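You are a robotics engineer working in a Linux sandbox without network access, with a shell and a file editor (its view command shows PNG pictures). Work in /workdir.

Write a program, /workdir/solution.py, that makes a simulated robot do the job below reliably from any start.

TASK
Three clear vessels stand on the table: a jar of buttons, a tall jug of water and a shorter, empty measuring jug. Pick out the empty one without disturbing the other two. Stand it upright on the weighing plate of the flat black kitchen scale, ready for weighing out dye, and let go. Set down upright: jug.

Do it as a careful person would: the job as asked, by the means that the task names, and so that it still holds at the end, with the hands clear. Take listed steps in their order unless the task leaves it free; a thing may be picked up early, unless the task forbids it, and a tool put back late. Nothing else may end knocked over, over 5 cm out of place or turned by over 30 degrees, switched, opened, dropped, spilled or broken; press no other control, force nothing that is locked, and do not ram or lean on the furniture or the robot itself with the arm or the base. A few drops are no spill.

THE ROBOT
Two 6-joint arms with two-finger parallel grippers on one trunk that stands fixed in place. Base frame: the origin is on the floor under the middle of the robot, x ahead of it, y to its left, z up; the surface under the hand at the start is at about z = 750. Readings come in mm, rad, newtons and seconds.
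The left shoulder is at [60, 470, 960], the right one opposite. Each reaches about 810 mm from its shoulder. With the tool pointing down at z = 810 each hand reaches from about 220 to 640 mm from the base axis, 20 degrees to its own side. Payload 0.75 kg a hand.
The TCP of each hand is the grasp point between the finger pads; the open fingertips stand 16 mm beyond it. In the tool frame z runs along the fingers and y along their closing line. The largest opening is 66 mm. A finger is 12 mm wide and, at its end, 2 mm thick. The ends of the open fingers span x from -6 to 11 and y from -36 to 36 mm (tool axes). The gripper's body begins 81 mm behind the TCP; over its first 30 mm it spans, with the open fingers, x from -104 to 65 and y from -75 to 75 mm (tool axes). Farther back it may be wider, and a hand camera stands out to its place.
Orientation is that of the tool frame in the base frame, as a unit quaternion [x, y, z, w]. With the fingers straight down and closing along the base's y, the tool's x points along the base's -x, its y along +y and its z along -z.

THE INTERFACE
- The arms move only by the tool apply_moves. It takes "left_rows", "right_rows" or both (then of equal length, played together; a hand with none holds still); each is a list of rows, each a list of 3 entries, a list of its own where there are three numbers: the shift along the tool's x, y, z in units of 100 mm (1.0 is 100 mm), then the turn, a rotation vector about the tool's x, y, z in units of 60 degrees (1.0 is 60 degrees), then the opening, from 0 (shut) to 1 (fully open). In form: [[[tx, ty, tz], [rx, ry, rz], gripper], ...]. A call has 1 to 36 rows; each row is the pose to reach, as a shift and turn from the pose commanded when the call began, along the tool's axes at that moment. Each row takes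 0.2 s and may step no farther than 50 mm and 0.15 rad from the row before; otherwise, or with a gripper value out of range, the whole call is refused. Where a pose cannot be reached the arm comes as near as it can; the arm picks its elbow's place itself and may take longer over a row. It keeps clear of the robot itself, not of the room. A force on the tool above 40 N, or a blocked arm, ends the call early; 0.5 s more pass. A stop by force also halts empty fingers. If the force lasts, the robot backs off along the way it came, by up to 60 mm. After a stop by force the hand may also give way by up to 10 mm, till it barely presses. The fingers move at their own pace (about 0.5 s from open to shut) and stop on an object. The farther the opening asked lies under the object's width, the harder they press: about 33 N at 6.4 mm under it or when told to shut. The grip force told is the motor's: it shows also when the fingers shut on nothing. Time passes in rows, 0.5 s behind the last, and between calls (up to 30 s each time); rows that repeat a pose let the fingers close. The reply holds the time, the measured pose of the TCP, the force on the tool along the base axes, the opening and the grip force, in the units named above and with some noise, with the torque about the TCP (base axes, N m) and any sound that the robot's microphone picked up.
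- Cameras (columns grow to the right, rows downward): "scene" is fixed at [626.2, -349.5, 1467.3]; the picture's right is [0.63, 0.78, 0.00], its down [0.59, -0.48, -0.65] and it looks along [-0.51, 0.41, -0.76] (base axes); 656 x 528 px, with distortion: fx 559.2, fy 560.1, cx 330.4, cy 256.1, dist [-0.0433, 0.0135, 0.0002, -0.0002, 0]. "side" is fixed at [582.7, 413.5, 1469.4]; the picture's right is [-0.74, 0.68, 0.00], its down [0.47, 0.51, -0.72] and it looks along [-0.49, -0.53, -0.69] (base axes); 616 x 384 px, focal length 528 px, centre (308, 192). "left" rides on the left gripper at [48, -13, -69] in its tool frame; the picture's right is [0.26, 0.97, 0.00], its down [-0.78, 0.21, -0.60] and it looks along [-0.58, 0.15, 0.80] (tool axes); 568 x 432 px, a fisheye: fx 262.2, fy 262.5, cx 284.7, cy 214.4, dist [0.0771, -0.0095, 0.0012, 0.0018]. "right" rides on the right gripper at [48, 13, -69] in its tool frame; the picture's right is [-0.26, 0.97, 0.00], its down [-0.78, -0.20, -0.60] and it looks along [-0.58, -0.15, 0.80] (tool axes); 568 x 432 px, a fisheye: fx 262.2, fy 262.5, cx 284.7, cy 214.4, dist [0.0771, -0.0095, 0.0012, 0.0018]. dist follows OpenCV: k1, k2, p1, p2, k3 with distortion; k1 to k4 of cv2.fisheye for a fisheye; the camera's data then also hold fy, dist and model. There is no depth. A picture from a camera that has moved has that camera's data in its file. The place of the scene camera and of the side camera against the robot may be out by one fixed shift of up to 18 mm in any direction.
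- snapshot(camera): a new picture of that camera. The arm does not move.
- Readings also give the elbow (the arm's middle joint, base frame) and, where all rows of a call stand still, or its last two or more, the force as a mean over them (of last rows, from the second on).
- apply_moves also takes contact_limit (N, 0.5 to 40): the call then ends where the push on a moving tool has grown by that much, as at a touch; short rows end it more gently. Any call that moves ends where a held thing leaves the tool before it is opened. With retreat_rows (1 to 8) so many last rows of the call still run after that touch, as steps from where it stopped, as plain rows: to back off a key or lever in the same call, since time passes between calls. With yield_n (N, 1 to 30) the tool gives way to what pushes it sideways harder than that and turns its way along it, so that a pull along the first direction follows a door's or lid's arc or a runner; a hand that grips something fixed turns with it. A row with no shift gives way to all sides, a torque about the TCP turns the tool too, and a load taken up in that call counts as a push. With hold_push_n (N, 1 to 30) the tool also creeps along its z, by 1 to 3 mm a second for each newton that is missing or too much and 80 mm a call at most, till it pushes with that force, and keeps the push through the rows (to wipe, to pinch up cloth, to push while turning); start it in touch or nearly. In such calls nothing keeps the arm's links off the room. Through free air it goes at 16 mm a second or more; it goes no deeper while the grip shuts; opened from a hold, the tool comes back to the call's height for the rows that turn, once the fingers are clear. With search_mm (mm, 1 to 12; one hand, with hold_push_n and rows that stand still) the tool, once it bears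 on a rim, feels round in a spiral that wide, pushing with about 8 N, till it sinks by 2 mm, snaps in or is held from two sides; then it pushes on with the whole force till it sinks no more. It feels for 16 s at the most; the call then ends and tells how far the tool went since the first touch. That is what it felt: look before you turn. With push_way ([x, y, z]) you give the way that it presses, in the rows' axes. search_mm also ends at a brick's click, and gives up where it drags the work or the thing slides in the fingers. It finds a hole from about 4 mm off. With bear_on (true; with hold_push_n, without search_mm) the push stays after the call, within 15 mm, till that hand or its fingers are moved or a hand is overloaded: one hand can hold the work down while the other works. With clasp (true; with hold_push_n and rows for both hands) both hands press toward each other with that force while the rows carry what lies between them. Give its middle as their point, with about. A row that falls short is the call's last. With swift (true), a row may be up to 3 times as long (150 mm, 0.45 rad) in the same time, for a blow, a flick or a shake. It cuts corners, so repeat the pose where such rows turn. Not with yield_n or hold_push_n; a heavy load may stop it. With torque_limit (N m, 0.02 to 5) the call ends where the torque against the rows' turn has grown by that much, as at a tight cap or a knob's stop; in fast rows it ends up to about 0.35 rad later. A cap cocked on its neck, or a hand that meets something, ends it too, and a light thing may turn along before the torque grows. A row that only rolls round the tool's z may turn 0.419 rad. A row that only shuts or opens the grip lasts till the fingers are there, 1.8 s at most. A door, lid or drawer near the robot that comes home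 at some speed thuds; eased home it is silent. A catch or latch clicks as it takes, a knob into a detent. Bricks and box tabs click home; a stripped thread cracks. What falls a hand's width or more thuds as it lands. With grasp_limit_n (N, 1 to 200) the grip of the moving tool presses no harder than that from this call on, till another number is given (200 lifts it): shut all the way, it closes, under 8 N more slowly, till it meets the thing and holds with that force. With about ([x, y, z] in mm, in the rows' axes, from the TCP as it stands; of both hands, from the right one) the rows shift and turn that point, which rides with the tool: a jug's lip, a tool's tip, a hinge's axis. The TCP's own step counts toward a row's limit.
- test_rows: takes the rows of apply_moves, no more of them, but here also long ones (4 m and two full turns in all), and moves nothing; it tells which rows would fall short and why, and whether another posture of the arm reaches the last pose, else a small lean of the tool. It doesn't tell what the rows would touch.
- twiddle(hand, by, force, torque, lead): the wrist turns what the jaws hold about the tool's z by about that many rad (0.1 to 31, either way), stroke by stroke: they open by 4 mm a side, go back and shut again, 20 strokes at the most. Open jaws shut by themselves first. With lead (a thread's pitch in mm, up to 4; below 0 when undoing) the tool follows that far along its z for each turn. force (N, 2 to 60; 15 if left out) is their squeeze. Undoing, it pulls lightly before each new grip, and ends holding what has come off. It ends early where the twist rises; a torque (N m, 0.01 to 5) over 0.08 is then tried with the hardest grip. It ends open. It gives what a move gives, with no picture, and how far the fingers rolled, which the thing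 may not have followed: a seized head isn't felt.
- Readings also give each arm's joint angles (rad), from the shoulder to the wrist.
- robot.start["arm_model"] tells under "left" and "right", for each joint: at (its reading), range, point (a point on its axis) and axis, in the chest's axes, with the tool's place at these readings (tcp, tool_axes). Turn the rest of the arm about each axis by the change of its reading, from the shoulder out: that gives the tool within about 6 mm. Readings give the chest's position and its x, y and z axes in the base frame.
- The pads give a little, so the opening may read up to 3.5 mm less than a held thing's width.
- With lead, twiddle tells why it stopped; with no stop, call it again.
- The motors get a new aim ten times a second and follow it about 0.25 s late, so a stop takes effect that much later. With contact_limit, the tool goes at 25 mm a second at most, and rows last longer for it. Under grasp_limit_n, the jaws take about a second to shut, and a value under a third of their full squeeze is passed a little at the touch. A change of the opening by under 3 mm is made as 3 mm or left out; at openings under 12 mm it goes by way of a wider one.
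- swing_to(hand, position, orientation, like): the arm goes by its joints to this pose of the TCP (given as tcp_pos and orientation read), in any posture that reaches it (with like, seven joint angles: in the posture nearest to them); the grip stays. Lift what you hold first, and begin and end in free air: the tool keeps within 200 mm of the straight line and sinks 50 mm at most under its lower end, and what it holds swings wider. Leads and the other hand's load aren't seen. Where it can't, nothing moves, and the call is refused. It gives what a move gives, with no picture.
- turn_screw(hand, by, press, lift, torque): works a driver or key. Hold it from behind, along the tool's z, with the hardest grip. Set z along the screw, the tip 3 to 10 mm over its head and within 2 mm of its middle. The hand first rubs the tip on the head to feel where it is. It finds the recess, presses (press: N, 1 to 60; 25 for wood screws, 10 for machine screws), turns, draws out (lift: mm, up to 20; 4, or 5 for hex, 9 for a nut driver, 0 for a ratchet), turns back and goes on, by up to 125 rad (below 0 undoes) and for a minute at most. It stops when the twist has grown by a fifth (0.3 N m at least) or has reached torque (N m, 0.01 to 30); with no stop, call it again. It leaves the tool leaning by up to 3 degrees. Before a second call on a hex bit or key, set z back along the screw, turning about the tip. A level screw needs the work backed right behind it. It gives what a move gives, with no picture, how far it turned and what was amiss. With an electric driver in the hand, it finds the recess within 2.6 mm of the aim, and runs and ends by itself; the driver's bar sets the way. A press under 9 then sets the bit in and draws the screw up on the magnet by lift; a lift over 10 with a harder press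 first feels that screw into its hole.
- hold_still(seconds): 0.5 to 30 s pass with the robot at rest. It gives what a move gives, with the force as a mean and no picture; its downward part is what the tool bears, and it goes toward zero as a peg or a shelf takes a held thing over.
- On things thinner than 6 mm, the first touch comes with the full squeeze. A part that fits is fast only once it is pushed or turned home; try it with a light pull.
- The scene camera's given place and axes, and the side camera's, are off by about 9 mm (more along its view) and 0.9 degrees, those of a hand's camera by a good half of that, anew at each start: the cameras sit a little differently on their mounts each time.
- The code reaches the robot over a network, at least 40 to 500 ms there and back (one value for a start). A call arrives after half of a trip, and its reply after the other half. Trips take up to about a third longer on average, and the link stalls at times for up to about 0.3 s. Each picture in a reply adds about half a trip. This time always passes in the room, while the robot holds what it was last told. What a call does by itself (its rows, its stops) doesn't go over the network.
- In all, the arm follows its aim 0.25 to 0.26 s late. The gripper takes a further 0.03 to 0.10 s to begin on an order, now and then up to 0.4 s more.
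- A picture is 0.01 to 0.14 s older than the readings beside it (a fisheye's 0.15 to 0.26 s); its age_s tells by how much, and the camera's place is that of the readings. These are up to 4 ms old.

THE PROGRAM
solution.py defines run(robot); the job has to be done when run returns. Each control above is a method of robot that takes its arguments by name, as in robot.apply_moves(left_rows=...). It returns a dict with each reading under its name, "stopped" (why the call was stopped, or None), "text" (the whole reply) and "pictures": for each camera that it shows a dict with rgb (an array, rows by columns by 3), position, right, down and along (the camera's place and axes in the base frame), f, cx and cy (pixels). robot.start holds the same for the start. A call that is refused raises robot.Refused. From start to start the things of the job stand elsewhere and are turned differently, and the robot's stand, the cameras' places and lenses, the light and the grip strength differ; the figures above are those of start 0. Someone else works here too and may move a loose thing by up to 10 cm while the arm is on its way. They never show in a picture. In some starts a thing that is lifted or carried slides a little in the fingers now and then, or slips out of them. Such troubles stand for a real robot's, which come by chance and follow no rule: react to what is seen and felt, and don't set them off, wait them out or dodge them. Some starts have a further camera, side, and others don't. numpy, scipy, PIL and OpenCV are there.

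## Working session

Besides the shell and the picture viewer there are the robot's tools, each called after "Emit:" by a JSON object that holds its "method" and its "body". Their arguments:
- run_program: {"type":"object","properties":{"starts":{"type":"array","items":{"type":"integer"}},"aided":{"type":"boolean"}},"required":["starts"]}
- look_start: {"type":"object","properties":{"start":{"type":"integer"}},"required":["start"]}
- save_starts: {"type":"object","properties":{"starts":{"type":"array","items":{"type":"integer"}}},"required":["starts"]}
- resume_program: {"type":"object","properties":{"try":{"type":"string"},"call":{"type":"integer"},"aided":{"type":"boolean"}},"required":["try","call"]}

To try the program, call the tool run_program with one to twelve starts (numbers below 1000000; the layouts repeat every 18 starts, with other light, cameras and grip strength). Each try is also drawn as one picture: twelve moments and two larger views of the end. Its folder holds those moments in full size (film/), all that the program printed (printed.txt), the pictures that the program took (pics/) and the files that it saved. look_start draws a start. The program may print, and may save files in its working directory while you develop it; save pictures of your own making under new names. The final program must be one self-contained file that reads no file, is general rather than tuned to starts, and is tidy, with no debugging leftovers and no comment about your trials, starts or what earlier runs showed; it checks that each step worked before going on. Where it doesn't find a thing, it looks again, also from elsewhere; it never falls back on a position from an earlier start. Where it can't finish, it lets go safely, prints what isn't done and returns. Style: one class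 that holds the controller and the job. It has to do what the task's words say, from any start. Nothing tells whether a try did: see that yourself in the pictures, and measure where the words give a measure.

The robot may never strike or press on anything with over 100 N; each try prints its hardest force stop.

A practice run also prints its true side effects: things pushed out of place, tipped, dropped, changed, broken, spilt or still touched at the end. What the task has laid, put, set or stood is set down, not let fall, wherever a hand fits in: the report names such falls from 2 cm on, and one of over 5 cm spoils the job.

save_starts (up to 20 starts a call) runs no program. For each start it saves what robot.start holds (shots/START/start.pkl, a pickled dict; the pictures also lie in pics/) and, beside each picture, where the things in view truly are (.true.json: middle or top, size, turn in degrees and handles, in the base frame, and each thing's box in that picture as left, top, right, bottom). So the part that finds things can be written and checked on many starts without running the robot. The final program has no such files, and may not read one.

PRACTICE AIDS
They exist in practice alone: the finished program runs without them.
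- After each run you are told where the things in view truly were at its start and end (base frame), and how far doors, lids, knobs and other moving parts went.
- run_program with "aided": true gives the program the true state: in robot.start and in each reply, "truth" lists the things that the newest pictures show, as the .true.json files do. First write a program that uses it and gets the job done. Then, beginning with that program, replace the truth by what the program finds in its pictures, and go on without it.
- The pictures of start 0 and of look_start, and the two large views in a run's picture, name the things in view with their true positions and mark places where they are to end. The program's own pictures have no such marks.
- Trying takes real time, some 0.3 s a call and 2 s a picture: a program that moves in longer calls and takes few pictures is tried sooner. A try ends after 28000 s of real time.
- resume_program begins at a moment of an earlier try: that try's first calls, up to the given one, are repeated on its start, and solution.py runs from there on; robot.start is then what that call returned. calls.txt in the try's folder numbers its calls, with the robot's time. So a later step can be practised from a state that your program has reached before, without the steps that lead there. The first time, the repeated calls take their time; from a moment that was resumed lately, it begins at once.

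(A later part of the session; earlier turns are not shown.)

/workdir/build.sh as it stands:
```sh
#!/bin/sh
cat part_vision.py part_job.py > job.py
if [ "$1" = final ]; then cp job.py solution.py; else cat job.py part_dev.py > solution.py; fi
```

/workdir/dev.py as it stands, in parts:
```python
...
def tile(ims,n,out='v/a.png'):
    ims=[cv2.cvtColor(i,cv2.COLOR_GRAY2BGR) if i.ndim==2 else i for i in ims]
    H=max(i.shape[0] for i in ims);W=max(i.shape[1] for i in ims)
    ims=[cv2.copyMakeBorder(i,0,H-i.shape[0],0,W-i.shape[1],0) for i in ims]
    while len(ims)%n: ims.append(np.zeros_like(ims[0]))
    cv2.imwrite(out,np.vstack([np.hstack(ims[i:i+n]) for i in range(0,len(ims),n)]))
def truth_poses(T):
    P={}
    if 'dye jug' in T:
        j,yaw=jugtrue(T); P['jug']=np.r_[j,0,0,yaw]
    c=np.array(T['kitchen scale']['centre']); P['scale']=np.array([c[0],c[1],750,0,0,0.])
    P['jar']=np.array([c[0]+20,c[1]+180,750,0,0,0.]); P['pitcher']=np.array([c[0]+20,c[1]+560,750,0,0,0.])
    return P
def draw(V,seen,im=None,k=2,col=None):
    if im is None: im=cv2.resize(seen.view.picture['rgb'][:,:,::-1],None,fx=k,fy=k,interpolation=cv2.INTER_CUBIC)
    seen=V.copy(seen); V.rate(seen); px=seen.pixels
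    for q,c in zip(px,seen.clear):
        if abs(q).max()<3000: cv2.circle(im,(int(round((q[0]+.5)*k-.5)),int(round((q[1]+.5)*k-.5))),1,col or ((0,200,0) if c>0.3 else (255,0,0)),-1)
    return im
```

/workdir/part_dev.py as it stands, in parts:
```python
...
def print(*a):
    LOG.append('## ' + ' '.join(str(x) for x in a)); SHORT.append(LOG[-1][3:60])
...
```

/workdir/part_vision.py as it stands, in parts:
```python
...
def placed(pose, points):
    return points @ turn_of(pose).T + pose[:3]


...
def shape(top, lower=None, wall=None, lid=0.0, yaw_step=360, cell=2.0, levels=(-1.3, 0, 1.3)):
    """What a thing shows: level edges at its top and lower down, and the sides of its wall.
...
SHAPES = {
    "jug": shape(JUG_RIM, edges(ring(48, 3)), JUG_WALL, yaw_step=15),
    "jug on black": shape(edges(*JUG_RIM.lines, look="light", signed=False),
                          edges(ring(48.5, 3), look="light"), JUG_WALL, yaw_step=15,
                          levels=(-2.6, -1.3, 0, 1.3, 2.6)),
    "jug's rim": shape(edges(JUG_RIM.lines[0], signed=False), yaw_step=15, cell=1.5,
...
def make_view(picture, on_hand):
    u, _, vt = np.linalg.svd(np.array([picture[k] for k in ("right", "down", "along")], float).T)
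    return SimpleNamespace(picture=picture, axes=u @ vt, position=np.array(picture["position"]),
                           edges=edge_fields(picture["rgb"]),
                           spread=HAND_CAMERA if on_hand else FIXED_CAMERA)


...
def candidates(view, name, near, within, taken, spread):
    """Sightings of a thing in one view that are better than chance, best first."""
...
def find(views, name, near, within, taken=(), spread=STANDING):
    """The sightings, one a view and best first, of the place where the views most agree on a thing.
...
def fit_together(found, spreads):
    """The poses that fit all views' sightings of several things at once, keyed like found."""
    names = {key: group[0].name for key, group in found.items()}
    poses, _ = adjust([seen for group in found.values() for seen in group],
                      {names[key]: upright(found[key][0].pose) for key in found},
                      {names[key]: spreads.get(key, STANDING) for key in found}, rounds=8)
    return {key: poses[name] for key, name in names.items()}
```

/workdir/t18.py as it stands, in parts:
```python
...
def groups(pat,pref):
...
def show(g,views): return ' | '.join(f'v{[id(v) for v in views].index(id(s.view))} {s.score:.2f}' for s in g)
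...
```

```bash
cd /workdir && cat part_dev.py; cat dev.py; cat lg.sh; cat ed.py; ls; ls runs
```

```text
# ======== development logging only ========
import pickle, builtins, sys, time as _time
np.set_printoptions(suppress=True, linewidth=220, precision=1)
LOG, PICS, TRUTH, SHORT = [], [], {}, []
def print(*a):
    LOG.append('## ' + ' '.join(str(x) for x in a)); SHORT.append(LOG[-1][3:60])
def _stage():
    f = sys._getframe(2); names = []
    while f:
        if f.f_code.co_name not in ('run', 'move_jug', '_w', 'view', 'move', '<listcomp>') and isinstance(f.f_locals.get('self'), JugToScale): names.append(f.f_code.co_name)
        f = f.f_back
    return '.'.join(names[::-1])
def _jug():
    t = TRUTH.get('dye jug')
    if not t: return ''
    return f"JUG {np.array(t['centre']) - 14.5 * bearing(t['yaw']) - 72 * UP} y{t['yaw']:.0f} t{t['tilt']}"
class _Spy:
    def __init__(s, r): s.r = r; s.start = r.start; s.last = r.start; s.up(r.start)
    def up(s, o):
        for t in o.get('truth', []): TRUTH[t['name']] = t
    def __getattr__(s, n): return getattr(s.r, n)
    def snapshot(s, camera):
        o = s.r.snapshot(camera=camera); s.up(o); PICS.append((camera, o, s.last, _stage())); LOG.append(f'   pic {len(PICS)-1} {camera} {_jug()}'); return o
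    def apply_moves(s, **k):
        h = 'left' if 'left_rows' in k else 'right'; rows = k[h + '_rows']
        p0 = np.array(s.last[h + '_tcp_pos']); R0 = Rotation.from_quat(s.last[h + '_orientation'])
        want = p0 + R0.apply(np.array(rows[-1][0]) * 100); Rw = R0 * Rotation.from_rotvec(np.array(rows[-1][1]) * np.pi / 3)
        o = s.r.apply_moves(**k); s.up(o); s.last = o
        extra = [l for l in o['text'].split('\n') if not l.startswith(('left_', 'right_', 'time', 'chest', 'left joints', 'right joints'))]
        er = (Rotation.from_quat(o[h + '_orientation']) * Rw.inv()).as_rotvec(degrees=True)
        LOG.append(f"{o['time']:.1f} {h[0]} {_stage()} n{len(rows)} {want.round()} e{np.array(o[h+'_tcp_pos'])-want} r{er} F{np.round(o[h+'_wrist_force'])} w{o[h+'_width']} g{o[h+'_grasp_force']} q{np.round(o[h+'_joint angles'],1)[[1,3,4,5,6]]} {_jug()} {o['stopped'] or ' '.join(extra)}")
        return o
def _watch(name, show, owner=None):
    f = getattr(owner, name) if owner else globals()[name]
    def _w(*a, **k):
        t = _time.process_time(); r = f(*a, **k); LOG.append(f'   {name} [{_time.process_time()-t:.1f}s] {show(r, a)}'); return r
    setattr(owner, name, _w) if owner else globals().__setitem__(name, _w)
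_watch('find', lambda r, a: a[1] + ' ' + ' | '.join(f'v{[id(v) for v in a[0]].index(id(s.view))} {s.score:.2f} {s.pose[[0,1,5]].round()}' for s in r))
_watch('fit_together', lambda r, a: ' '.join(f'{k} {v}' for k, v in r.items()))
_watch('plan_carry', lambda r, a: r and f'tilt {r.tilt} h {r.headings.round()} gap {r.gap:.0f} reach {r.reach:.0f} lift {r.feet[0,2]-750} rad {apart(r.feet[len(r.feet)//2], a[0]["jar"]):.0f} cost {r.cost:.0f}')
_watch('jug_under_hand', lambda r, a: r, JugToScale)
_watch('held_jug_and_plate', lambda r, a: r and f'off {(r[0]-r[1])[:3]} tip {r[0][3:5]}', JugToScale)
def run(robot):
    try: JugToScale(_Spy(robot)).run()
    finally:
        LOG.append('TRUE ' + _jug() + ' pan ' + str(TRUTH.get('kitchen scale pan', {}).get('top')))
        pickle.dump(PICS, open('log.pkl', 'wb')); open('log.txt', 'w').write('\n'.join(LOG) + '\n'); builtins.print(' / '.join(SHORT))
import pickle,json,glob,cv2,numpy as np
from scipy.spatial.transform import Rotation as Rot
from scipy.optimize import least_squares
def Rm(p):
    M=np.array([p['right'],p['down'],p['along']],float).T
    u,_,v=np.linalg.svd(M); return u@v
def proj(p,X,R=None,C=None):
    R=Rm(p) if R is None else R; C=np.array(p['position']) if C is None else C
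    q=(np.asarray(X,float)-C)@R
    if p.get('model')=='fisheye':
        r=np.hypot(q[...,0],q[...,1])+1e-9; th=np.arctan2(r,q[...,2]); k=p['dist']; t2=th*th
        d=th*(1+t2*(k[0]+t2*(k[1]+t2*(k[2]+t2*k[3]))))/r; x=q[...,0]*d; y=q[...,1]*d
    else:
        x=q[...,0]/q[...,2]; y=q[...,1]/q[...,2]
        if 'dist' in p:
            k1,k2,p1,p2,k3=p['dist']; r2=x*x+y*y; g=1+r2*(k1+r2*(k2+r2*k3))
            x,y=x*g+2*p1*x*y+p2*(r2+2*x*x), y*g+p1*(r2+2*y*y)+2*p2*x*y
    return np.stack([p['f']*x+p['cx'],p.get('fy',p['f'])*y+p['cy']],-1)
def corners(t):
    s=np.array(t['size'])/2
    a=np.linspace(0,2*np.pi,72,endpoint=False)
    if t['name'] in('lid','button jar'):
        return np.array([[50*np.cos(x)+t['centre'][0],50*np.sin(x)+t['centre'][1],z] for x in a for z in t['foot_top_z']])
    if t['name']=='kitchen scale':
        r=15
        c=np.array([[np.sign(np.cos(x+.01))*(s[0]-r)+r*np.cos(x),np.sign(np.sin(x+.01))*(s[1]-r)+r*np.sin(x),z] for x in a for z in(-6,9)])
        return Rot.from_euler('z',t['yaw'],degrees=True).apply(c)+t['centre']
    c=np.array([[a,b,d] for a in(-1,1) for b in(-1,1) for d in(-1,1)])*s
    return Rot.from_euler('z',t['yaw'],degrees=True).apply(c)+t['centre']
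def truecam(p,things,verbose=False):
    H,W=p['rgb'].shape[:2]; X=[];U=[];B=[]
    for t in things:
        if 'box' not in t: continue
        b=t['box']
        if b[0]<=0 or b[1]<=0 or b[2]>=W-1 or b[3]>=H-1: continue
        if t['name']=='button' or 'key' in t['name'] or 'tare' in t['name']:
            X.append(t['centre']);U.append([(b[0]+b[2])/2,(b[1]+b[3])/2])
        elif t['name'] in('kitchen scale','lid') : B.append((corners(t),b,t['name']))
    R0=Rm(p);C0=np.array(p['position'])
    def f(v):
        R=Rot.from_rotvec(v[:3],degrees=True).as_matrix()@R0;C=C0+v[3:]
        r=[v[:3]/8,v[3:]/20]
        if X: r.append((proj(p,X,R,C)-U).ravel())
        for c,b,n in B:
            u=proj(p,c,R,C); r.append(np.r_[u.min(0),u.max(0)]-b)
        return np.concatenate(r)
    s=least_squares(f,np.zeros(6),loss='soft_l1')
    if verbose: print(np.round(s.fun[6:],1),[b[2] for b in B])
    v=s.x
    return Rot.from_rotvec(v[:3],degrees=True).as_matrix()@R0,C0+v[3:],v,np.sqrt(np.mean(s.fun[6:]**2)) if len(s.fun)>6 else 99,len(s.fun)-6
def start(s):
    d=pickle.load(open(f'/workdir/shots/{s}/start.pkl','rb'))
    T={c:json.load(open(f'/workdir/shots/{s}/pics/000_{c}.true.json'))['things'] for c in d['pictures']}
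    return d,T
def ortho(p,z,c,half,res=1.0,R=None,C=None,yaw=0):
    g=np.arange(-half,half+1e-6,res); a,b=np.meshgrid(g,g)
    co,si=np.cos(np.radians(yaw)),np.sin(np.radians(yaw))
    X=np.stack([c[0]+a*co+b*si,c[1]+a*si-b*co,np.full_like(a,z)],-1)
    u=proj(p,X,R,C).astype(np.float32)
    return cv2.remap(p['rgb'][:,:,::-1].copy(),u[...,0],u[...,1],cv2.INTER_CUBIC)
def pics(pat,spec):
    for f in sorted(glob.glob(f'/workdir/runs/{pat}/log.pkl')):
        L=pickle.load(open(f,'rb')); T={}
        for c,o,last,tag in L:
            for t in o.get('truth',[]): T[t['name']]=t
        for i,(c,o,last,tag) in enumerate(L):
            for t in o.get('truth',[]): T[t['name']]=t
            if f'{c}:{tag}' in spec.split(): yield f.split('/')[-2]+f'/{i}',o['pictures'][c],dict(T),last
def u2(a): return np.array([np.cos(np.radians(a)),np.sin(np.radians(a)),0])
def jugtrue(T):
    t=T['dye jug']; return np.array(t['centre'])-14.5*u2(t['yaw'])-[0,0,72],t['yaw']
def tile(ims,n,out='v/a.png'):
    ims=[cv2.cvtColor(i,cv2.COLOR_GRAY2BGR) if i.ndim==2 else i for i in ims]
    H=max(i.shape[0] for i in ims);W=max(i.shape[1] for i in ims)
    ims=[cv2.copyMakeBorder(i,0,H-i.shape[0],0,W-i.shape[1],0) for i in ims]
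    while len(ims)%n: ims.append(np.zeros_like(ims[0]))
    cv2.imwrite(out,np.vstack([np.hstack(ims[i:i+n]) for i in range(0,len(ims),n)]))
def truth_poses(T):
    P={}
    if 'dye jug' in T:
        j,yaw=jugtrue(T); P['jug']=np.r_[j,0,0,yaw]
    c=np.array(T['kitchen scale']['centre']); P['scale']=np.array([c[0],c[1],750,0,0,0.])
    P['jar']=np.array([c[0]+20,c[1]+180,750,0,0,0.]); P['pitcher']=np.array([c[0]+20,c[1]+560,750,0,0,0.])
    return P
def draw(V,seen,im=None,k=2,col=None):
    if im is None: im=cv2.resize(seen.view.picture['rgb'][:,:,::-1],None,fx=k,fy=k,interpolation=cv2.INTER_CUBIC)
    seen=V.copy(seen); V.rate(seen); px=seen.pixels
    for q,c in zip(px,seen.clear):
        if abs(q).max()<3000: cv2.circle(im,(int(round((q[0]+.5)*k-.5)),int(round((q[1]+.5)*k-.5))),1,col or ((0,200,0) if c>0.3 else (255,0,0)),-1)
    return im
#!/bin/sh
# compact log view: lg.sh run pattern
grep -v "^   pic" runs/$1/log.txt | grep -E "${2:-.}" | sed -E 's/ q\[[^]]*\]//; s/ +/ /g; s/\[ /[/g; s/\.([] ])/\1/g' | cut -c1-${3:-190}
class F:
    def __init__(s,n): s.n=n; s.s=open(n).read()
    def rep(s,a,b):
        assert s.s.count(a)==1,(a,s.s.count(a)); s.s=s.s.replace(a,b); s.save()
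    def between(s,a,b,new):
        i=s.s.index(a); j=s.s.index(b,i) if b else len(s.s); s.s=s.s[:i]+new+s.s[j:]; s.save()
    def save(s): open(s.n,'w').write(s.s)
aided_experiment.py
build.sh
clr.py
crop.py
dev.py
ed.py
job.py
lg.sh
mont.py
part_dev.py
part_job.py
part_job_v1.py
part_vision.py
part_vision_old.py
part_vision_v1.py
pick.py
pics
runs
sheet.py
shots
slide.py
solution.py
start0
summ.py
t1.py
t10.py
t11.py
t12.py
t13.py
t14.py
t15.py
t16.py
t17.py
t18.py
t19.py
t2.py
t20.py
t21.py
t22.py
t23.py
t3.py
t4.py
t5.py
t6.py
t7.py
t8.py
t9.py
v
002_start0
003_start1
003_start7
004_start10
004_start11
004_start12
004_start2
004_start3
004_start4
004_start5
004_start6
004_start8
004_start9
005_start0
005_start15
005_start3
006_start13
006_start14
006_start15
006_start16
007_start18
007_start21
007_start22
007_start33
```

View /workdir/start0/pics/000_scene.png

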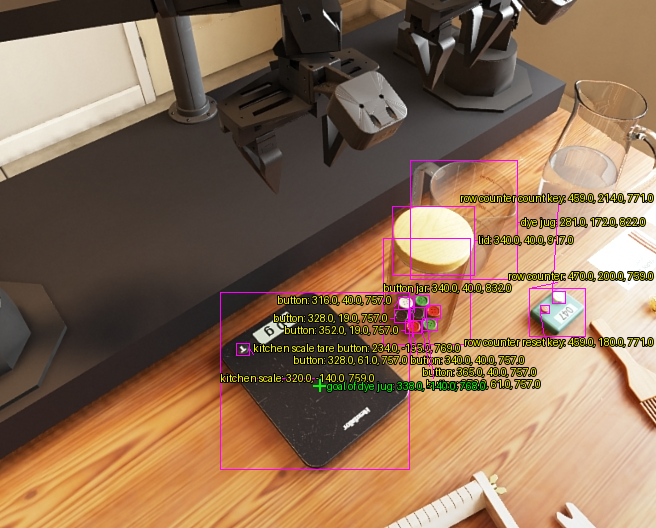

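```bash
cd /workdir && cat t21.py; echo ------; cat t22.py; echo ------; cat t16.py; echo -----; ./lg.sh 007_start18 . 200 | head -90
```

```text
from t18 import *
rim=V.JUG_RIM.lines[0]; lv=np.linspace(-2.5,2.5,7)
V.SHAPES['A']=V.SHAPES["jug's rim"]
V.SHAPES['B']=V.shape(V.edges(rim,signed=False),wall=[(55,90),(57.8,138)],yaw_step=15,cell=1.5,levels=lv)
V.SHAPES['C']=V.shape(V.edges(rim,signed=False,faint=.5),yaw_step=15,cell=1.5,levels=lv)
V.SHAPES['D']=V.shape(V.edges(rim,signed=False,look='light'),yaw_step=15,cell=1.5,levels=lv)
V.SHAPES['E']=V.shape(V.edges(rim,signed=False,look='light',faint=.5),wall=[(55,90),(57.8,138)],yaw_step=15,cell=1.5,levels=lv)
V.SHAPES['F']=V.shape(V.edges(rim,signed=False,faint=.6),V.edges(rim,signed=False,look='light',faint=.6),wall=[(55,90),(57.8,138)],yaw_step=15,cell=1.5,levels=lv)
V.SHAPES['G']=V.shape(V.edges(rim,signed=False,faint=.5),wall=[(53.5,70),(57.8,138)],yaw_step=15,cell=1.5,levels=lv)
V.CHANCE=0
def job(a):
    name,(n,p,T,last)=a
    v=V.make_view(p,True); j=truth_poses(T)['jug']
    s=V.candidates(v,name,j,(40,40,15),(),V.STANDING)[0]
    f=[x.score for a in (20,140,260) for x in V.candidates(v,name,j+np.r_[85*u2(a),0,0,0],(40,40,15),(),V.STANDING) if V.apart(x.pose,j)>45]
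    fc=np.array(last['left_tcp_pos'])-v.position; e=V.placed(s.fix,fc)-fc
    return n,s.score,(s.pose-j)[:2]-e[:2],max(f),draw(V,s,k=1),last['left_tcp_pos'][2]
if __name__=='__main__':
    J=[]
    for j in pics(sys.argv[1],'left:approach.jug_under_hand'):
        if (not J or J[-1][3]['time']!=j[3]['time']) and jugtrue(j[2])[0][2]<755: J.append(j)
    A={name:Pool(2).map(job,[(name,j) for j in J]) for name in sys.argv[2]}
    for i,j in enumerate(J): print(j[0][4:],f"z{j[3]['left_tcp_pos'][2]:.0f}",' '.join(f'{k} {R[i][1]:.2f}/{R[i][3]:.2f} {R[i][2][0]:3.0f},{R[i][2][1]:3.0f} ' for k,R in A.items()))
    tile([r[4][:240,220:] for r in A[sys.argv[2][-1]]],5)
------
from t18 import *
box=V.SHAPES['scale'].top
V.SHAPES['o0']=V.shape(box,yaw_step=6,cell=4.,levels=[0])
V.SHAPES['o15']=V.shape(box,lid=15,yaw_step=6,cell=4.,levels=[0])
def held(a):
    n,cur,T=a
    views=[V.make_view(p,c in('left','right')) for c,p,l in cur]; P=truth_poses(T)
    j=V.find(views,'jug on black',P['jug']+[5,5,-6,0,0,4],(55,55,18),spread=V.HELD); o=f'{n[4:]} t{T["dye jug"]["tilt"]} J {show(j,views)}'
    for name in ('scale','o0','o15'):
        f={'scale':V.find(views,name,P['scale'],(130,130,30)),'jug':j}
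        o+=f' || {name} '+show(f['scale'],views)
        if not all(f.values()): continue
        th=V.fit_together(f,{'jug':V.HELD}); c=V.placed(th['jug'],72*V.UP)-72*V.UP
        o+=' E'+','.join(f'{x:.0f}' for x in c-th['scale'][:3]-(P['jug']-P['scale'])[:3])+f' t{np.hypot(*th["jug"][3:5]):.0f}'
    return o.replace(' | ',' ').replace(' 0.',' .')
if __name__=='__main__':
    for r in Pool(2).imap(held,list(groups(sys.argv[1],'centre'))): print(r,flush=True)
------
from dev import *
import sys
L=pickle.load(open(f'runs/{sys.argv[1]}/log.pkl','rb'))
if len(sys.argv)==2: print([f'{i}:{c[:2]}:{t[:6]}' for i,(c,o,l,t) in enumerate(L)]); sys.exit()
ims=[]
for i in map(int,sys.argv[3:]):
    c,o,l,t=L[i]; im=o['pictures'][c]['rgb'][:,:,::-1].copy(); cv2.putText(im,f'{i} {c} {t}',(5,15),0,.5,(0,0,255),1); ims.append(im)
tile(ims,int(sys.argv[2]))
-----
1.6 l set_grip n3 [397 224 998] e[0.1 0.2 0 ] r[-0 -0.1 -0 ] F[-1 2 -1] w0.0 g25.2 JUG [295.5 172.8 750 ] y-177 t0 
3.3 l set_grip n3 [397 225 998] e[0.1 0.1 0 ] r[0.1 0 -0.1] F[-2 0 -2] w65.5 g0.1 JUG [295.5 172.8 750 ] y-177 t0 
6.2 l survey.view_from.reach n11 [300 390 1150] e[0.6 -0.1 -8.4] r[0 0.9 0 ] F[2 -1 -8] w65.5 g0.1 JUG [295.5 172.8 750 ] y-177 t0 
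8.9 l survey.view_from.reach n9 [290 210 1150] e[-3.3 3 11.3] r[-0.6 -1.3 0.3] F[-9 13 -14] w65.5 g0.1 JUG [295.5 172.8 750 ] y-177 t0 
11.1 r survey.view_from.reach n6 [290 -100 1150] e[0.9 -2 3.4] r[0.2 -0.3 0 ] F[-13 -22 -19] w65.9 g0.1 JUG [295.5 172.8 750 ] y-177 t0 
 find [0.7s] scale v2 0.70 [325 -164 1] | v3 0.63 [314 -155 -0] | v4 0.55 [308 -133 0] | v1 0.46 [317 -159 -2]
 find [3.7s] jug v1 0.85 [300 168 -181] | v0 0.64 [292 175 -174] | v3 0.63 [274 167 -179] | v4 0.57 [278 160 -176]
 find [1.6s] jug on black 
 find [0.9s] jar v1 0.92 [342 32 0] | v3 0.84 [335 43 3] | v4 0.84 [350 61 -0] | v2 0.81 [358 75 -3] | v0 0.77 [315 24 -1]
 find [3.0s] pitcher v0 0.67 [345 426 -359] | v1 0.61 [360 437 -5] | v4 0.58 [339 458 -2]
 fit_together [0.1s] scale [327.3 -144.1 748.6 0.1 0.1 0.3] jug [301.1 174.5 750.3 -0.1 -0.1 -178.6] jar [347.4 42.7 751.1 -0 0 -2.1] pitcher [341.8 423.3 749.9 -0.2 0 -358.9]
 plan_carry [0.3s] tilt 35.0 h [-20 -42 -64 -64 -66 -70 -75 -80 -86 -92] gap 18 reach 578 lift 70.0 rad 170 cost 704
27.2 r watch_scale.reach n22 [400 -294 1057] e[-2.1 1.1 -0.8] r[-0.1 0.4 -0 ] F[-17 -3 -9] w65.9 g0.0 JUG [295.5 172.8 750 ] y-177 t0 
29.7 l approach.reach n9 [204 149 994] e[3.2 1 1.3] r[-0.1 -0.3 0.1] F[-0 -1 8] w65.5 g0.2 JUG [295.5 172.8 750 ] y-177 t0 
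 find [0.3s] jug's rim v0 0.61 [303 166 -200]
 jug_under_hand [0.3s] [302.8 166.2 749.7 -0.1 -0.1 -178.6]
32.2 l approach.reach n5 [253 123 929] e[-2.6 1.9 -3.2] r[0.7 0.2 -0.3] F[-4 9 2] w65.5 g0.1 JUG [295.5 172.8 750 ] y-177 t0 
 find [0.3s] jug's rim v0 0.56 [302 168 -188]
 jug_under_hand [0.3s] [302.8 169.8 749.3 -0.1 -0.1 -178.6]
36.6 l pinch n10 [293 112 874] e[-0.8 1.4 -0.1] r[0.2 0.2 0.3] F[-6 12 3] w65.5 g0.1 JUG [295.5 172.8 750 ] y-177 t0 
37.7 l pinch.reach n2 [293 112 874] e[0.7 -0.4 0.5] r[-0.1 -0.3 -0 ] F[-5 11 4] w65.5 g0.1 JUG [295.5 172.8 750 ] y-177 t0 
39.3 l pinch.set_grip n3 [293 112 875] e[0.5 -0.8 -0.3] r[0 0 0] F[-3 7 3] w5.1 g33.2 JUG [304.4 165 751 ] y172 t0 
41.2 l carry.reach n6 [293 112 945] e[-1.6 1.7 -17 ] r[1.5 1 0.3] F[2 0 -12] w5.1 g32.9 JUG [301.4 168 805 ] y172 t1 
42.5 l carry.reach n3 [293 112 945] e[-0.2 -0.2 -1 ] r[0.2 -0.1 -0.1] F[3 -1 -10] w5.1 g33.6 JUG [303.4 165 819 ] y172 t1 
44.4 l carry.reach n6 [325 163 945] e[1.3 -3.4 7.2] r[-0.8 0.2 -0.2] F[9 -14 -2] w5.1 g32.4 JUG [356.6 203.8 827 ] y150 t2 
46.1 l carry.reach n5 [372 162 945] e[-2.6 1.7 7.7] r[-1.1 -0.5 -0.1] F[-11 8 -4] w5.1 g33.1 JUG [415.9 193.6 828 ] y128 t2 
48.0 l carry.reach n6 [425 124 945] e[-1.9 -0.4 -2.1] r[-0.1 -0.1 -0 ] F[-14 11 -4] w5.1 g33.6 JUG [468.9 153.6 818 ] y128 t1 
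49.8 l carry.reach n6 [458 70 945] e[5.4 0.9 -0.3] r[0.5 0.5 0.4] F[-15 13 -3] w5.1 g32.9 JUG [509.5 100.3 821 ] y126 t1 
51.7 l carry.reach n6 [467 8 945] e[-0.7 -0.5 0.8] r[0.1 -0.2 -0.1] F[-16 17 -5] w5.1 g32.7 JUG [514.7 32.7 822 ] y122 t1 
53.6 l carry.reach n6 [450 -51 945] e[-1.2 0.2 0 ] r[-0 -0.2 0.2] F[-19 22 -6] w5.1 g32.9 JUG [499.6 -29.9 821 ] y117 t1 
55.5 l carry.reach n6 [410 -100 945] e[1.2 0.5 -0.3] r[0.1 0.1 0.1] F[-16 23 -6] w5.1 g32.8 JUG [463.4 -83.4 821 ] y112 t1 
57.4 l carry.reach n6 [353 -130 945] e[1 1.2 -6.7] r[0.7 0.1 -0.1] F[-3 6 -3] w5.1 g33.3 JUG [408 -117.9 815 ] y106 t1 
59.2 l carry.reach n6 [288 -152 937] e[1.5 -0.5 -15.6] r[1.4 0.3 -0.1] F[9 -18 -3] w5.1 g32.9 JUG [343.5 -147.3 798 ] y100 t1 
60.5 l carry.reach n3 [288 -152 937] e[0.2 -0.5 -6 ] r[0.5 0.2 -0.1] F[15 -33 -1] w5.1 g33.1 JUG [342.5 -147.3 808 ] y100 t1 
 find [0.2s] scale v0 0.61 [304 -149 1] | v2 0.60 [310 -131 0] | v1 0.43 [321 -152 -2]
 find [1.0s] jug on black v0 0.58 [336 -159 112] | v2 0.49 [345 -145 101]
 fit_together [0.0s] scale [314.6 -144.8 748.5 0 -0 -1 ] jug [338 -157 813.8 -0.2 1.9 109.6]
 held_jug_and_plate [1.2s] off [5.4 -11.9 47.4] tip [-0.2 1.9]
63.8 l centre.reach n3 [279 -141 926] e[-0.8 0.3 0.2] r[-0.2 -0.2 -0 ] F[13 -29 -2] w5.1 g32.2 JUG [333.5 -136.3 806 ] y100 t2 
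 find [0.1s] scale v2 0.63 [303 -133 1] | v0 0.58 [304 -150 0] | v1 0.47 [314 -155 -2]
 find [0.9s] jug on black v0 0.58 [326 -145 103] | v2 0.49 [327 -136 124]
 fit_together [0.0s] scale [307.6 -148.2 748.5 0 -0 -0.3] jug [325.9 -148.8 809.8 -0.8 -0.3 110.1]
 held_jug_and_plate [1.1s] off [0.3 -0.4 43.3] tip [-0.8 -0.3]
66.8 l set_down n2 [277 -141 920] e[0.8 -0.9 5.1] r[-0.5 -0.3 0.3] F[12 -27 -1] w5.1 g32.9 JUG [334.5 -136.3 804 ] y100 t2 
68.0 l set_down n3 [278 -142 913] e[-0.2 0.5 5.9] r[-0.3 -0.2 -0 ] F[8 -21 0] w5.1 g32.5 JUG [334.5 -136.3 798 ] y100 t3 
69.3 l set_down n3 [278 -141 907] e[-0.2 -0.4 7.1] r[-0.7 -0.2 -0.1] F[6 -14 2] w5.1 g33.1 JUG [334.5 -137.3 793 ] y100 t3 
70.6 l set_down n3 [278 -142 902] e[0.2 -1.3 9.2] r[-0.8 -0.3 0.2] F[4 -9 3] w5.1 g32.7 JUG [335.5 -139.3 790 ] y100 t4 
71.9 l set_down n3 [278 -143 900] e[-0.3 0.6 5.4] r[-0.3 -0 -0.1] F[2 -5 5] w5.1 g33.3 JUG [334.5 -139.3 785 ] y100 t4 
73.2 l set_down n3 [278 -142 896] e[0.2 -0.5 -0.2] r[0.1 -0.1 -0 ] F[2 -4 5] w5.1 g33.1 JUG [334.5 -140.3 776 ] y100 t4 
74.3 l set_down n2 [278 -143 891] e[0.1 -0.9 0.5] r[-0.3 -0 0.1] F[4 -9 8] w5.1 g33.2 JUG [335.5 -140.3 771 ] y100 t4 
75.3 l set_down n2 [278 -144 888] e[-0.5 -0.6 3.2] r[-0.3 -0.1 -0.1] F[3 -8 9] w5.1 g33.1 JUG [334.8 -141.2 771 ] y101 t4 
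76.4 l set_down n2 [278 -144 887] e[-0.2 -0.3 3.8] r[-0.5 -0.3 -0 ] F[7 -15 13] w5.1 g32.7 JUG [334.8 -141.2 771 ] y101 t5 
77.5 l set_down n2 [277 -144 898] e[-0.4 0 -6.8] r[0.1 0.1 -0.1] F[-3 7 2] w5.1 g32.8 JUG [334.8 -141.2 771 ] y101 t5 
79.2 l withdraw.set_grip n3 [277 -144 891] e[-1.2 1.7 -1.9] r[0.8 0.2 -0.1] F[-1 4 2] w65.5 g0.0 JUG [338 -143.4 768 ] y98 t0 
81.1 l withdraw.reach n6 [276 -143 949] e[-1.7 1.4 -32 ] r[2.6 1.2 -0.3] F[-2 3 -9] w65.5 g0.0 JUG [338 -143.4 768 ] y98 t0 
82.5 l withdraw.reach n4 [276 -143 949] e[-0.5 0 2.4] r[-0 0.2 0.1] F[3 -10 -6] w65.5 g0.0 JUG [338 -143.4 768 ] y98 t0 
84.2 l withdraw.reach n5 [277 -93 1014] e[1.7 -2.1 6.6] r[-1.2 -0.3 0.1] F[9 -22 2] w65.5 g0.1 JUG [338 -143.4 768 ] y98 t0 
89.3 l survey.view_from.reach n22 [300 390 1150] e[-2.5 8.1 3.3] r[-2.2 -0.1 -0.1] F[-3 -0 -10] w65.5 g0.0 JUG [338 -143.4 768 ] y98 t0 
92.1 l survey.view_from.reach n9 [290 210 1150] e[-0.8 1 2.4] r[0.3 -0.5 0.2] F[-9 13 -14] w65.5 g0.1 JUG [338 -143.4 768 ] y98 t0 
 find [0.8s] scale v4 0.71 [301 -132 1] | v2 0.57 [307 -151 0] | v3 0.52 [295 -155 1]
 find [3.1s] jug v0 0.60 [342 402 102]
 find [3.4s] jug on black v4 0.67 [307 -150 98] | v3 0.57 [322 -137 100] | v2 0.56 [333 -151 104] | v1 0.52 [323 -146 96]
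 find [1.0s] jar v4 0.92 [346 57 -0] | v1 0.88 [338 30 -1] | v3 0.86 [337 45 -3] | v0 0.75 [328 35 -0] | v2 0.49 [330 24 0]
 find [3.7s] pitcher v0 0.66 [351 426 -6] | v1 0.63 [363 432 3] | v4 0.61 [334 431 1]
 fit_together [0.1s] scale [324 -145.2 748.2 0.1 -0.1 -0.3] jug [341 -145.9 767.7 -0.1 -0 99.5] jar [343 40.9 751.9 0 0 -6 ] pitcher [341.4 419.6 750 -0.2 0.1 -3.2]
## Done: the empty jug stands on the weighing plate.
TRUE JUG [338 -143.4 768 ] y98 t0 pan [338.0, -140.0, 768.0]
```

```bash
cd /workdir && cat t18.py; ./build.sh; cat > t24.py <<'E'
from t18 import *
box=V.SHAPES['scale'].top
V.SHAPES['o0']=V.shape(box,yaw_step=6,cell=4.,levels=[0])
V.SHAPES['o9']=V.shape(box,lid=9,yaw_step=6,cell=4.,levels=[0])
def held(a):
    n,cur,T=a
    views=[V.make_view(p,c in('left','right')) for c,p,l in cur]; P=truth_poses(T)
    j=V.find(views,'jug on black',P['jug']+[5,5,-6,0,0,4],(55,55,18),spread=V.HELD); o=f'{n[4:]} t{T["dye jug"]["tilt"]} J {show(j,views)}'
    j=[s for s in j if s.score>0.44]
    for name in ('scale','o0','o9'):
        f={'scale':V.find(views,name,P['scale'],(130,130,30)),'jug':j}
        o+=f' || {name} '+show(f['scale'],views)
        if not all(f.values()): continue
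        th=V.fit_together(f,{'jug':V.HELD}); c=V.placed(th['jug'],72*V.UP)-72*V.UP
        o+=' E'+','.join(f'{x:.0f}' for x in c-th['scale'][:3]-(P['jug']-P['scale'])[:3])+f' t{np.hypot(*th["jug"][3:5]):.0f}'
    return o.replace(' | ',' ').replace(' 0.',' .')
if __name__=='__main__':
    for r in Pool(2).imap(held,list(groups(sys.argv[1],'centre'))): print(r,flush=True)
E
python t24.py '00[5-7]*' | cut -c1-260
```

```text
from dev import *
import job as V,time,sys
from multiprocessing import Pool
cv2.setNumThreads(1)
np.set_printoptions(suppress=True,precision=1,linewidth=200)
def groups(pat,pref):
    for f in sorted(glob.glob(f'/workdir/runs/{pat}/log.pkl')):
        L=pickle.load(open(f,'rb')); T={}; cur=[]
        for c,o,last,tag in L:
            for t in o.get('truth',[]): T[t['name']]=t
        for i,(c,o,last,tag) in enumerate(L+[(None,{},None,'')]):
            new=cur and (not tag.startswith(pref) or (c in('left','right') and cur[-1][0] in('scene','side')))
            if new: yield f.split('/')[-2]+f'/{i-len(cur)}',cur,dict(T); cur=[]
            for t in o.get('truth',[]): T[t['name']]=t
            if tag.startswith(pref): cur.append((c,o['pictures'][c],last))
def show(g,views): return ' | '.join(f'v{[id(v) for v in views].index(id(s.view))} {s.score:.2f}' for s in g)
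def sv(a):
    n,cur,T=a; t=time.process_time()
    views=[V.make_view(p,c in('left','right')) for c,p,l in cur]
    J=V.JugToScale.__new__(V.JugToScale); f=J.recognise(views); P=truth_poses(T)
    if not all(f.values()): return n+' MISSING '+str([k for k in f if not f[k]])
    th=V.fit_together(f,{})
    return f'{n} {time.process_time()-t:.0f}s '+'  '.join(f'{f[k][0].name} {V.evidence(f[k]):.2f} {(th[k]-P[k])[:2].round()} {V.wrap(th[k][5]-P[k][5]):.0f}' for k in f)
def held(a):
    n,cur,T=a; t=time.process_time()
    views=[V.make_view(p,c in('left','right')) for c,p,l in cur]; P=truth_poses(T)
    f={'scale':V.find(views,'scale',P['scale'],(130,130,30)),'jug':V.find(views,'jug on black',P['jug']+[5,5,-6,0,0,4],(55,55,18),spread=V.HELD)}
    if not all(f.values()): return n+' MISSING '+str([k for k in f if not f[k]])
    th=V.fit_together(f,{'jug':V.HELD}); c=V.placed(th['jug'],72*V.UP)-72*V.UP
    return f"{n} {time.process_time()-t:.0f}s scale {show(f['scale'],views)} jug {show(f['jug'],views)} err {c-th['scale'][:3]-(P['jug']-P['scale'])[:3]} tilt {np.hypot(*th['jug'][3:5]):.1f}/{T['dye jug']['tilt']}"
if __name__=='__main__':
    fn,pat,pref=sys.argv[1:4]; G=list(groups(pat,pref))
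    if len(sys.argv)>4: G=G[eval(sys.argv[4])]
    for r in Pool(2).imap(globals()[fn],G): print(r,flush=True)
start0/7 t7 J v1 .63 v0 .59 v2 .53 || scale v0 .65 v1 .53 v2 .42 E4,-1,4 t7 || o0 v0 .63 v1 .51 v2 .40 E5,1,4 t7 || o9 v0 .62 v1 .51 E7,-4,8 t7
start0/10 t7 J v1 .63 v0 .59 v2 .50 || scale v0 .66 v1 .52 v2 .39 E5,-2,5 t6 || o0 v0 .65 v1 .50 v2 .38 E6,-0,5 t7 || o9 v0 .63 v1 .51 E7,-6,9 t6
start3/14 t4 J v0 .58 v2 .50 || scale v0 .50 v1 .41 E7,3,6 t3 || o0 v0 .56 v1 .50 v2 .38 E9,7,2 t3 || o9 v0 .52 v1 .50 v2 .40 E7,4,3 t3
start3/17 t4 J v0 .54 v2 .49 || scale v0 .54 v1 .42 E3,-12,6 t3 || o0 v1 .52 v0 .51 v2 .39 E9,9,-2 t4 || o9 v1 .53 v0 .52 E6,1,3 t3
start13/13 t1 J v1 .60 v0 .51 || scale v1 .52 v0 .44 v2 .43 E7,5,1 t3 || o0 v1 .47 v2 .42 E12,-0,8 t2 || o9 
start13/16 t2 J v1 .63 v0 .50 v2 .39 || scale v1 .53 v0 .46 v2 .40 E10,1,4 t1 || o0 v0 .50 v1 .46 v2 .41 E10,2,3 t1 || o9 v1 .47 v0 .44 v2 .42 E14,9,-3 t2
start14/7 t2 J v1 .60 v0 .58 v2 .41 || scale v0 .54 v1 .50 v2 .44 E-2,5,3 t3 || o0 v0 .48 v1 .47 v2 .44 E-1,5,3 t3 || o9 v1 .52 v0 .49 v2 .42 E0,4,1 t2
start15/7 t7 J v1 .59 v0 .50 || scale v2 .59 v0 .57 v1 .56 E5,1,0 t5 || o0 v1 .63 v0 .54 v2 .54 E-2,-1,9 t7 || o9 v1 .71 v0 .53 v2 .53 E0,-2,3 t7
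start15/10 t2 J v1 .57 v0 .54 || scale v0 .58 v1 .56 v2 .53 E9,0,1 t2 || o0 v1 .63 v0 .53 v2 .47 E0,-2,10 t2 || o9 v1 .70 v0 .52 v2 .47 E4,-3,6 t0
start16/7 t4 J v1 .66 v0 .55 || scale v0 .62 v1 .61 v2 .60 E5,0,4 t3 || o0 v0 .59 v2 .55 v1 .54 E-4,-2,8 t5 || o9 v0 .60 v2 .56 v1 .54 E-2,-4,6 t5
start16/10 t1 J v1 .63 v0 .51 || scale v1 .61 v0 .61 v2 .59 E6,-1,6 t0 || o0 v1 .59 v0 .57 v2 .54 E6,-1,6 t0 || o9 v1 .57 v0 .57 v2 .48 E9,-2,4 t1
start18/9 t1 J v0 .59 v2 .49 || scale v0 .60 v2 .60 v1 .43 E4,-4,7 t2 || o0 v0 .57 v2 .54 v1 .41 E5,-4,7 t3 || o9 v0 .57 v2 .54 v1 .40 E4,-6,7 t2
start18/12 t2 J v0 .58 v2 .52 v1 .39 || scale v2 .63 v0 .58 v1 .47 E5,-2,5 t1 || o0 v2 .59 v0 .55 v1 .41 E6,-1,4 t1 || o9 v2 .59 v0 .54 v1 .42 E5,-4,6 t1
start21/13 t9 J v2 .69 v0 .57 || scale  || o0 v0 .47 v2 .41 v1 .39 E2,6,3 t10 || o9 v0 .49 v2 .41 v1 .40 E1,4,3 t10
start22/15 t2 J v0 .61 v2 .39 || scale v2 .57 v0 .56 v1 .40 E4,-1,8 t4 || o0 v0 .53 v2 .51 v1 .45 E5,-0,8 t4 || o9 v2 .52 v0 .51 v1 .44 E3,-3,9 t3
start22/18 t1 J v0 .53 v2 .43 v1 .40 || scale v0 .59 v2 .52 v1 .47 E5,-2,7 t1 || o0 v0 .55 v1 .51 v2 .46 E7,-1,7 t1 || o9 v0 .54 v1 .49 v2 .46 E6,-4,8 t1
start22/21 t3 J v0 .56 v2 .42 || scale v0 .58 v2 .50 v1 .44 E3,-1,6 t3 || o0 v0 .55 v1 .48 v2 .43 E5,-1,6 t2 || o9 v0 .52 v1 .48 v2 .44 E5,-3,6 t2
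start22/24 t1 J v0 .53 || scale v0 .60 v2 .53 v1 .46 E3,-1,6 t1 || o0 v0 .57 v1 .48 v2 .47 E5,-0,5 t1 || o9 v0 .55 v1 .47 v2 .47 E5,-3,6 t0
start33/18 t11 J v1 .56 v0 .51 v2 .43 || scale v0 .63 v2 .61 v1 .54 E-4,-2,8 t12 || o0 v0 .59 v2 .56 v1 .52 E-3,-2,8 t12 || o9 v0 .59 v2 .57 v1 .51 E-2,-5,7 t11
```

```bash
cd /workdir && python t16.py 007_start21 && python t16.py 007_start21 3 13 14 15
```

```text
['0:le:survey', '1:le:survey', '2:ri:survey', '3:sc:survey', '4:si:survey', '5:le:approa', '6:le:survey', '7:le:survey', '8:ri:survey', '9:sc:survey', '10:si:survey', '11:le:approa', '12:le:approa', '13:ri:centre', '14:sc:centre', '15:si:centre', '16:le:survey', '17:le:survey', '18:ri:survey', '19:sc:survey', '20:si:survey', '21:le:approa', '22:le:approa', '23:le:approa', '24:le:approa', '25:le:survey', '26:le:survey', '27:ri:survey', '28:sc:survey', '29:si:survey', '30:le:approa', '31:le:approa', '32:le:approa', '33:le:approa', '34:le:survey', '35:le:survey', '36:ri:survey', '37:sc:survey', '38:si:survey', '39:le:approa', '40:le:approa', '41:le:approa', '42:le:approa', '43:le:survey', '44:le:survey', '45:ri:survey', '46:sc:survey', '47:si:survey', '48:le:approa', '49:le:approa', '50:le:approa', '51:le:approa', '52:le:survey', '53:le:survey', '54:ri:survey', '55:sc:survey', '56:si:survey', '57:le:approa', '58:le:approa', '59:le:approa', '60:le:approa', '61:le:survey', '62:le:survey', '63:ri:survey', '64:sc:survey', '65:si:survey']
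```

View /workdir/v/a.png

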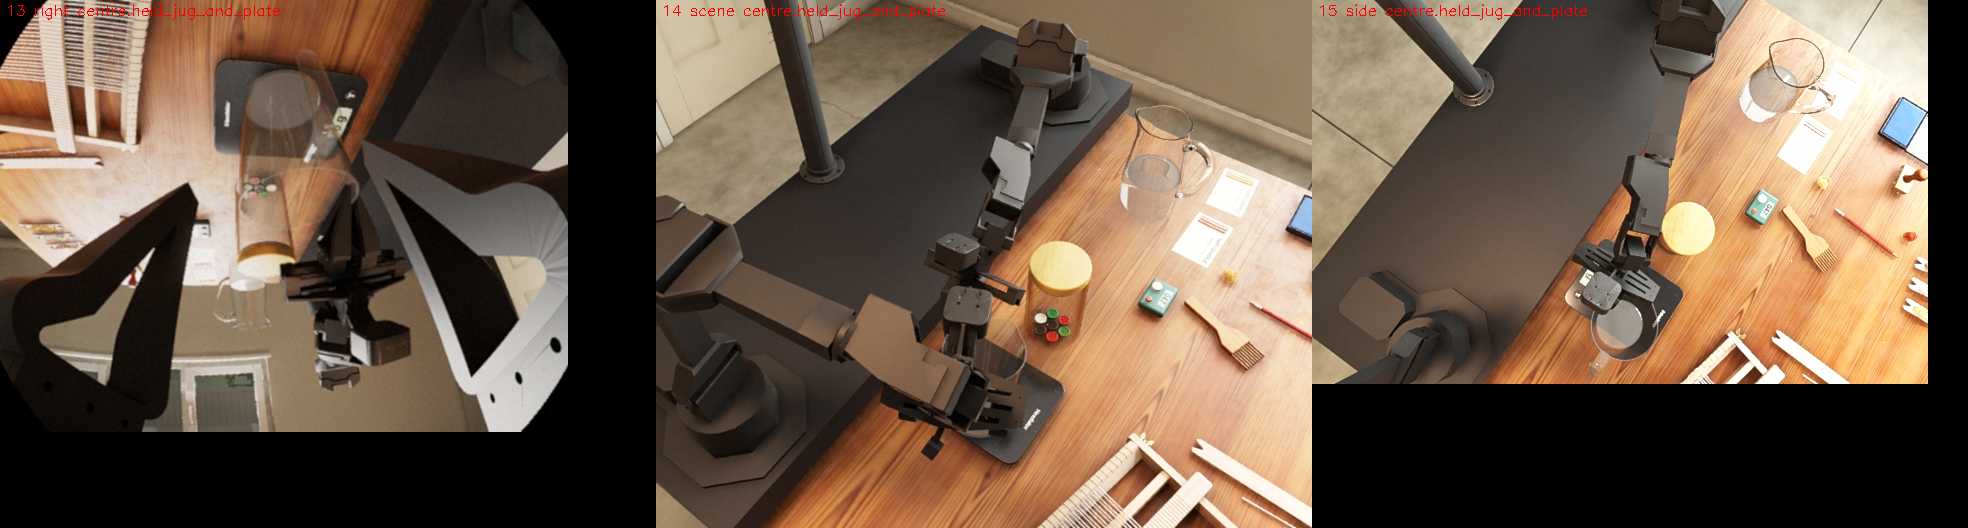

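```bash
cd /workdir && cat > t25.py <<'E'
from t18 import *
box=V.SHAPES['scale'].top
V.SHAPES['o0']=V.shape(box,yaw_step=6,cell=4.,levels=[0])
V.SHAPES['o15']=V.shape(box,lid=15,yaw_step=6,cell=4.,levels=[0])
ims=[]
for n,cur,T in groups(sys.argv[1],'centre'):
    if n.split('_')[1] not in sys.argv[2].split(): continue
    v=V.make_view(cur[0][1],True); P=truth_poses(T); V.CHANCE=0
    for name in('o0','o15'):
        s=V.candidates(v,name,P['scale'],(130,130,30),(),V.STANDING)[0]; print(n,name,s.score,s.pose,s.fix)
        ims.append(draw(V,s,k=3)[:640,500:1250])
tile(ims,2)
E
python t25.py '00[67]*' 'start21/13 start13/13'
```

```text
006_start13/13 o0 0.4323632222053222 [ 269.3 -209.2  750.     0.    -0.    -1.7] [ 0.1  0.   5.5 -5.   7.6  0.1]
006_start13/13 o15 0.4290409182609425 [ 272.3 -200.1  750.     0.    -0.    -1.5] [ 0.1  0.   6.2 -4.   7.   0.1]
007_start21/13 o0 0.4690576778615161 [ 311.7 -207.7  750.     0.    -0.     0.3] [ 0.   0.   5.7 -3.3  2.  -0. ]
007_start21/13 o15 0.4826988010437033 [ 319.2 -199.4  750.     0.     0.     0.9] [ 0.   0.   5.8 -2.4  0.9 -0.1]
```

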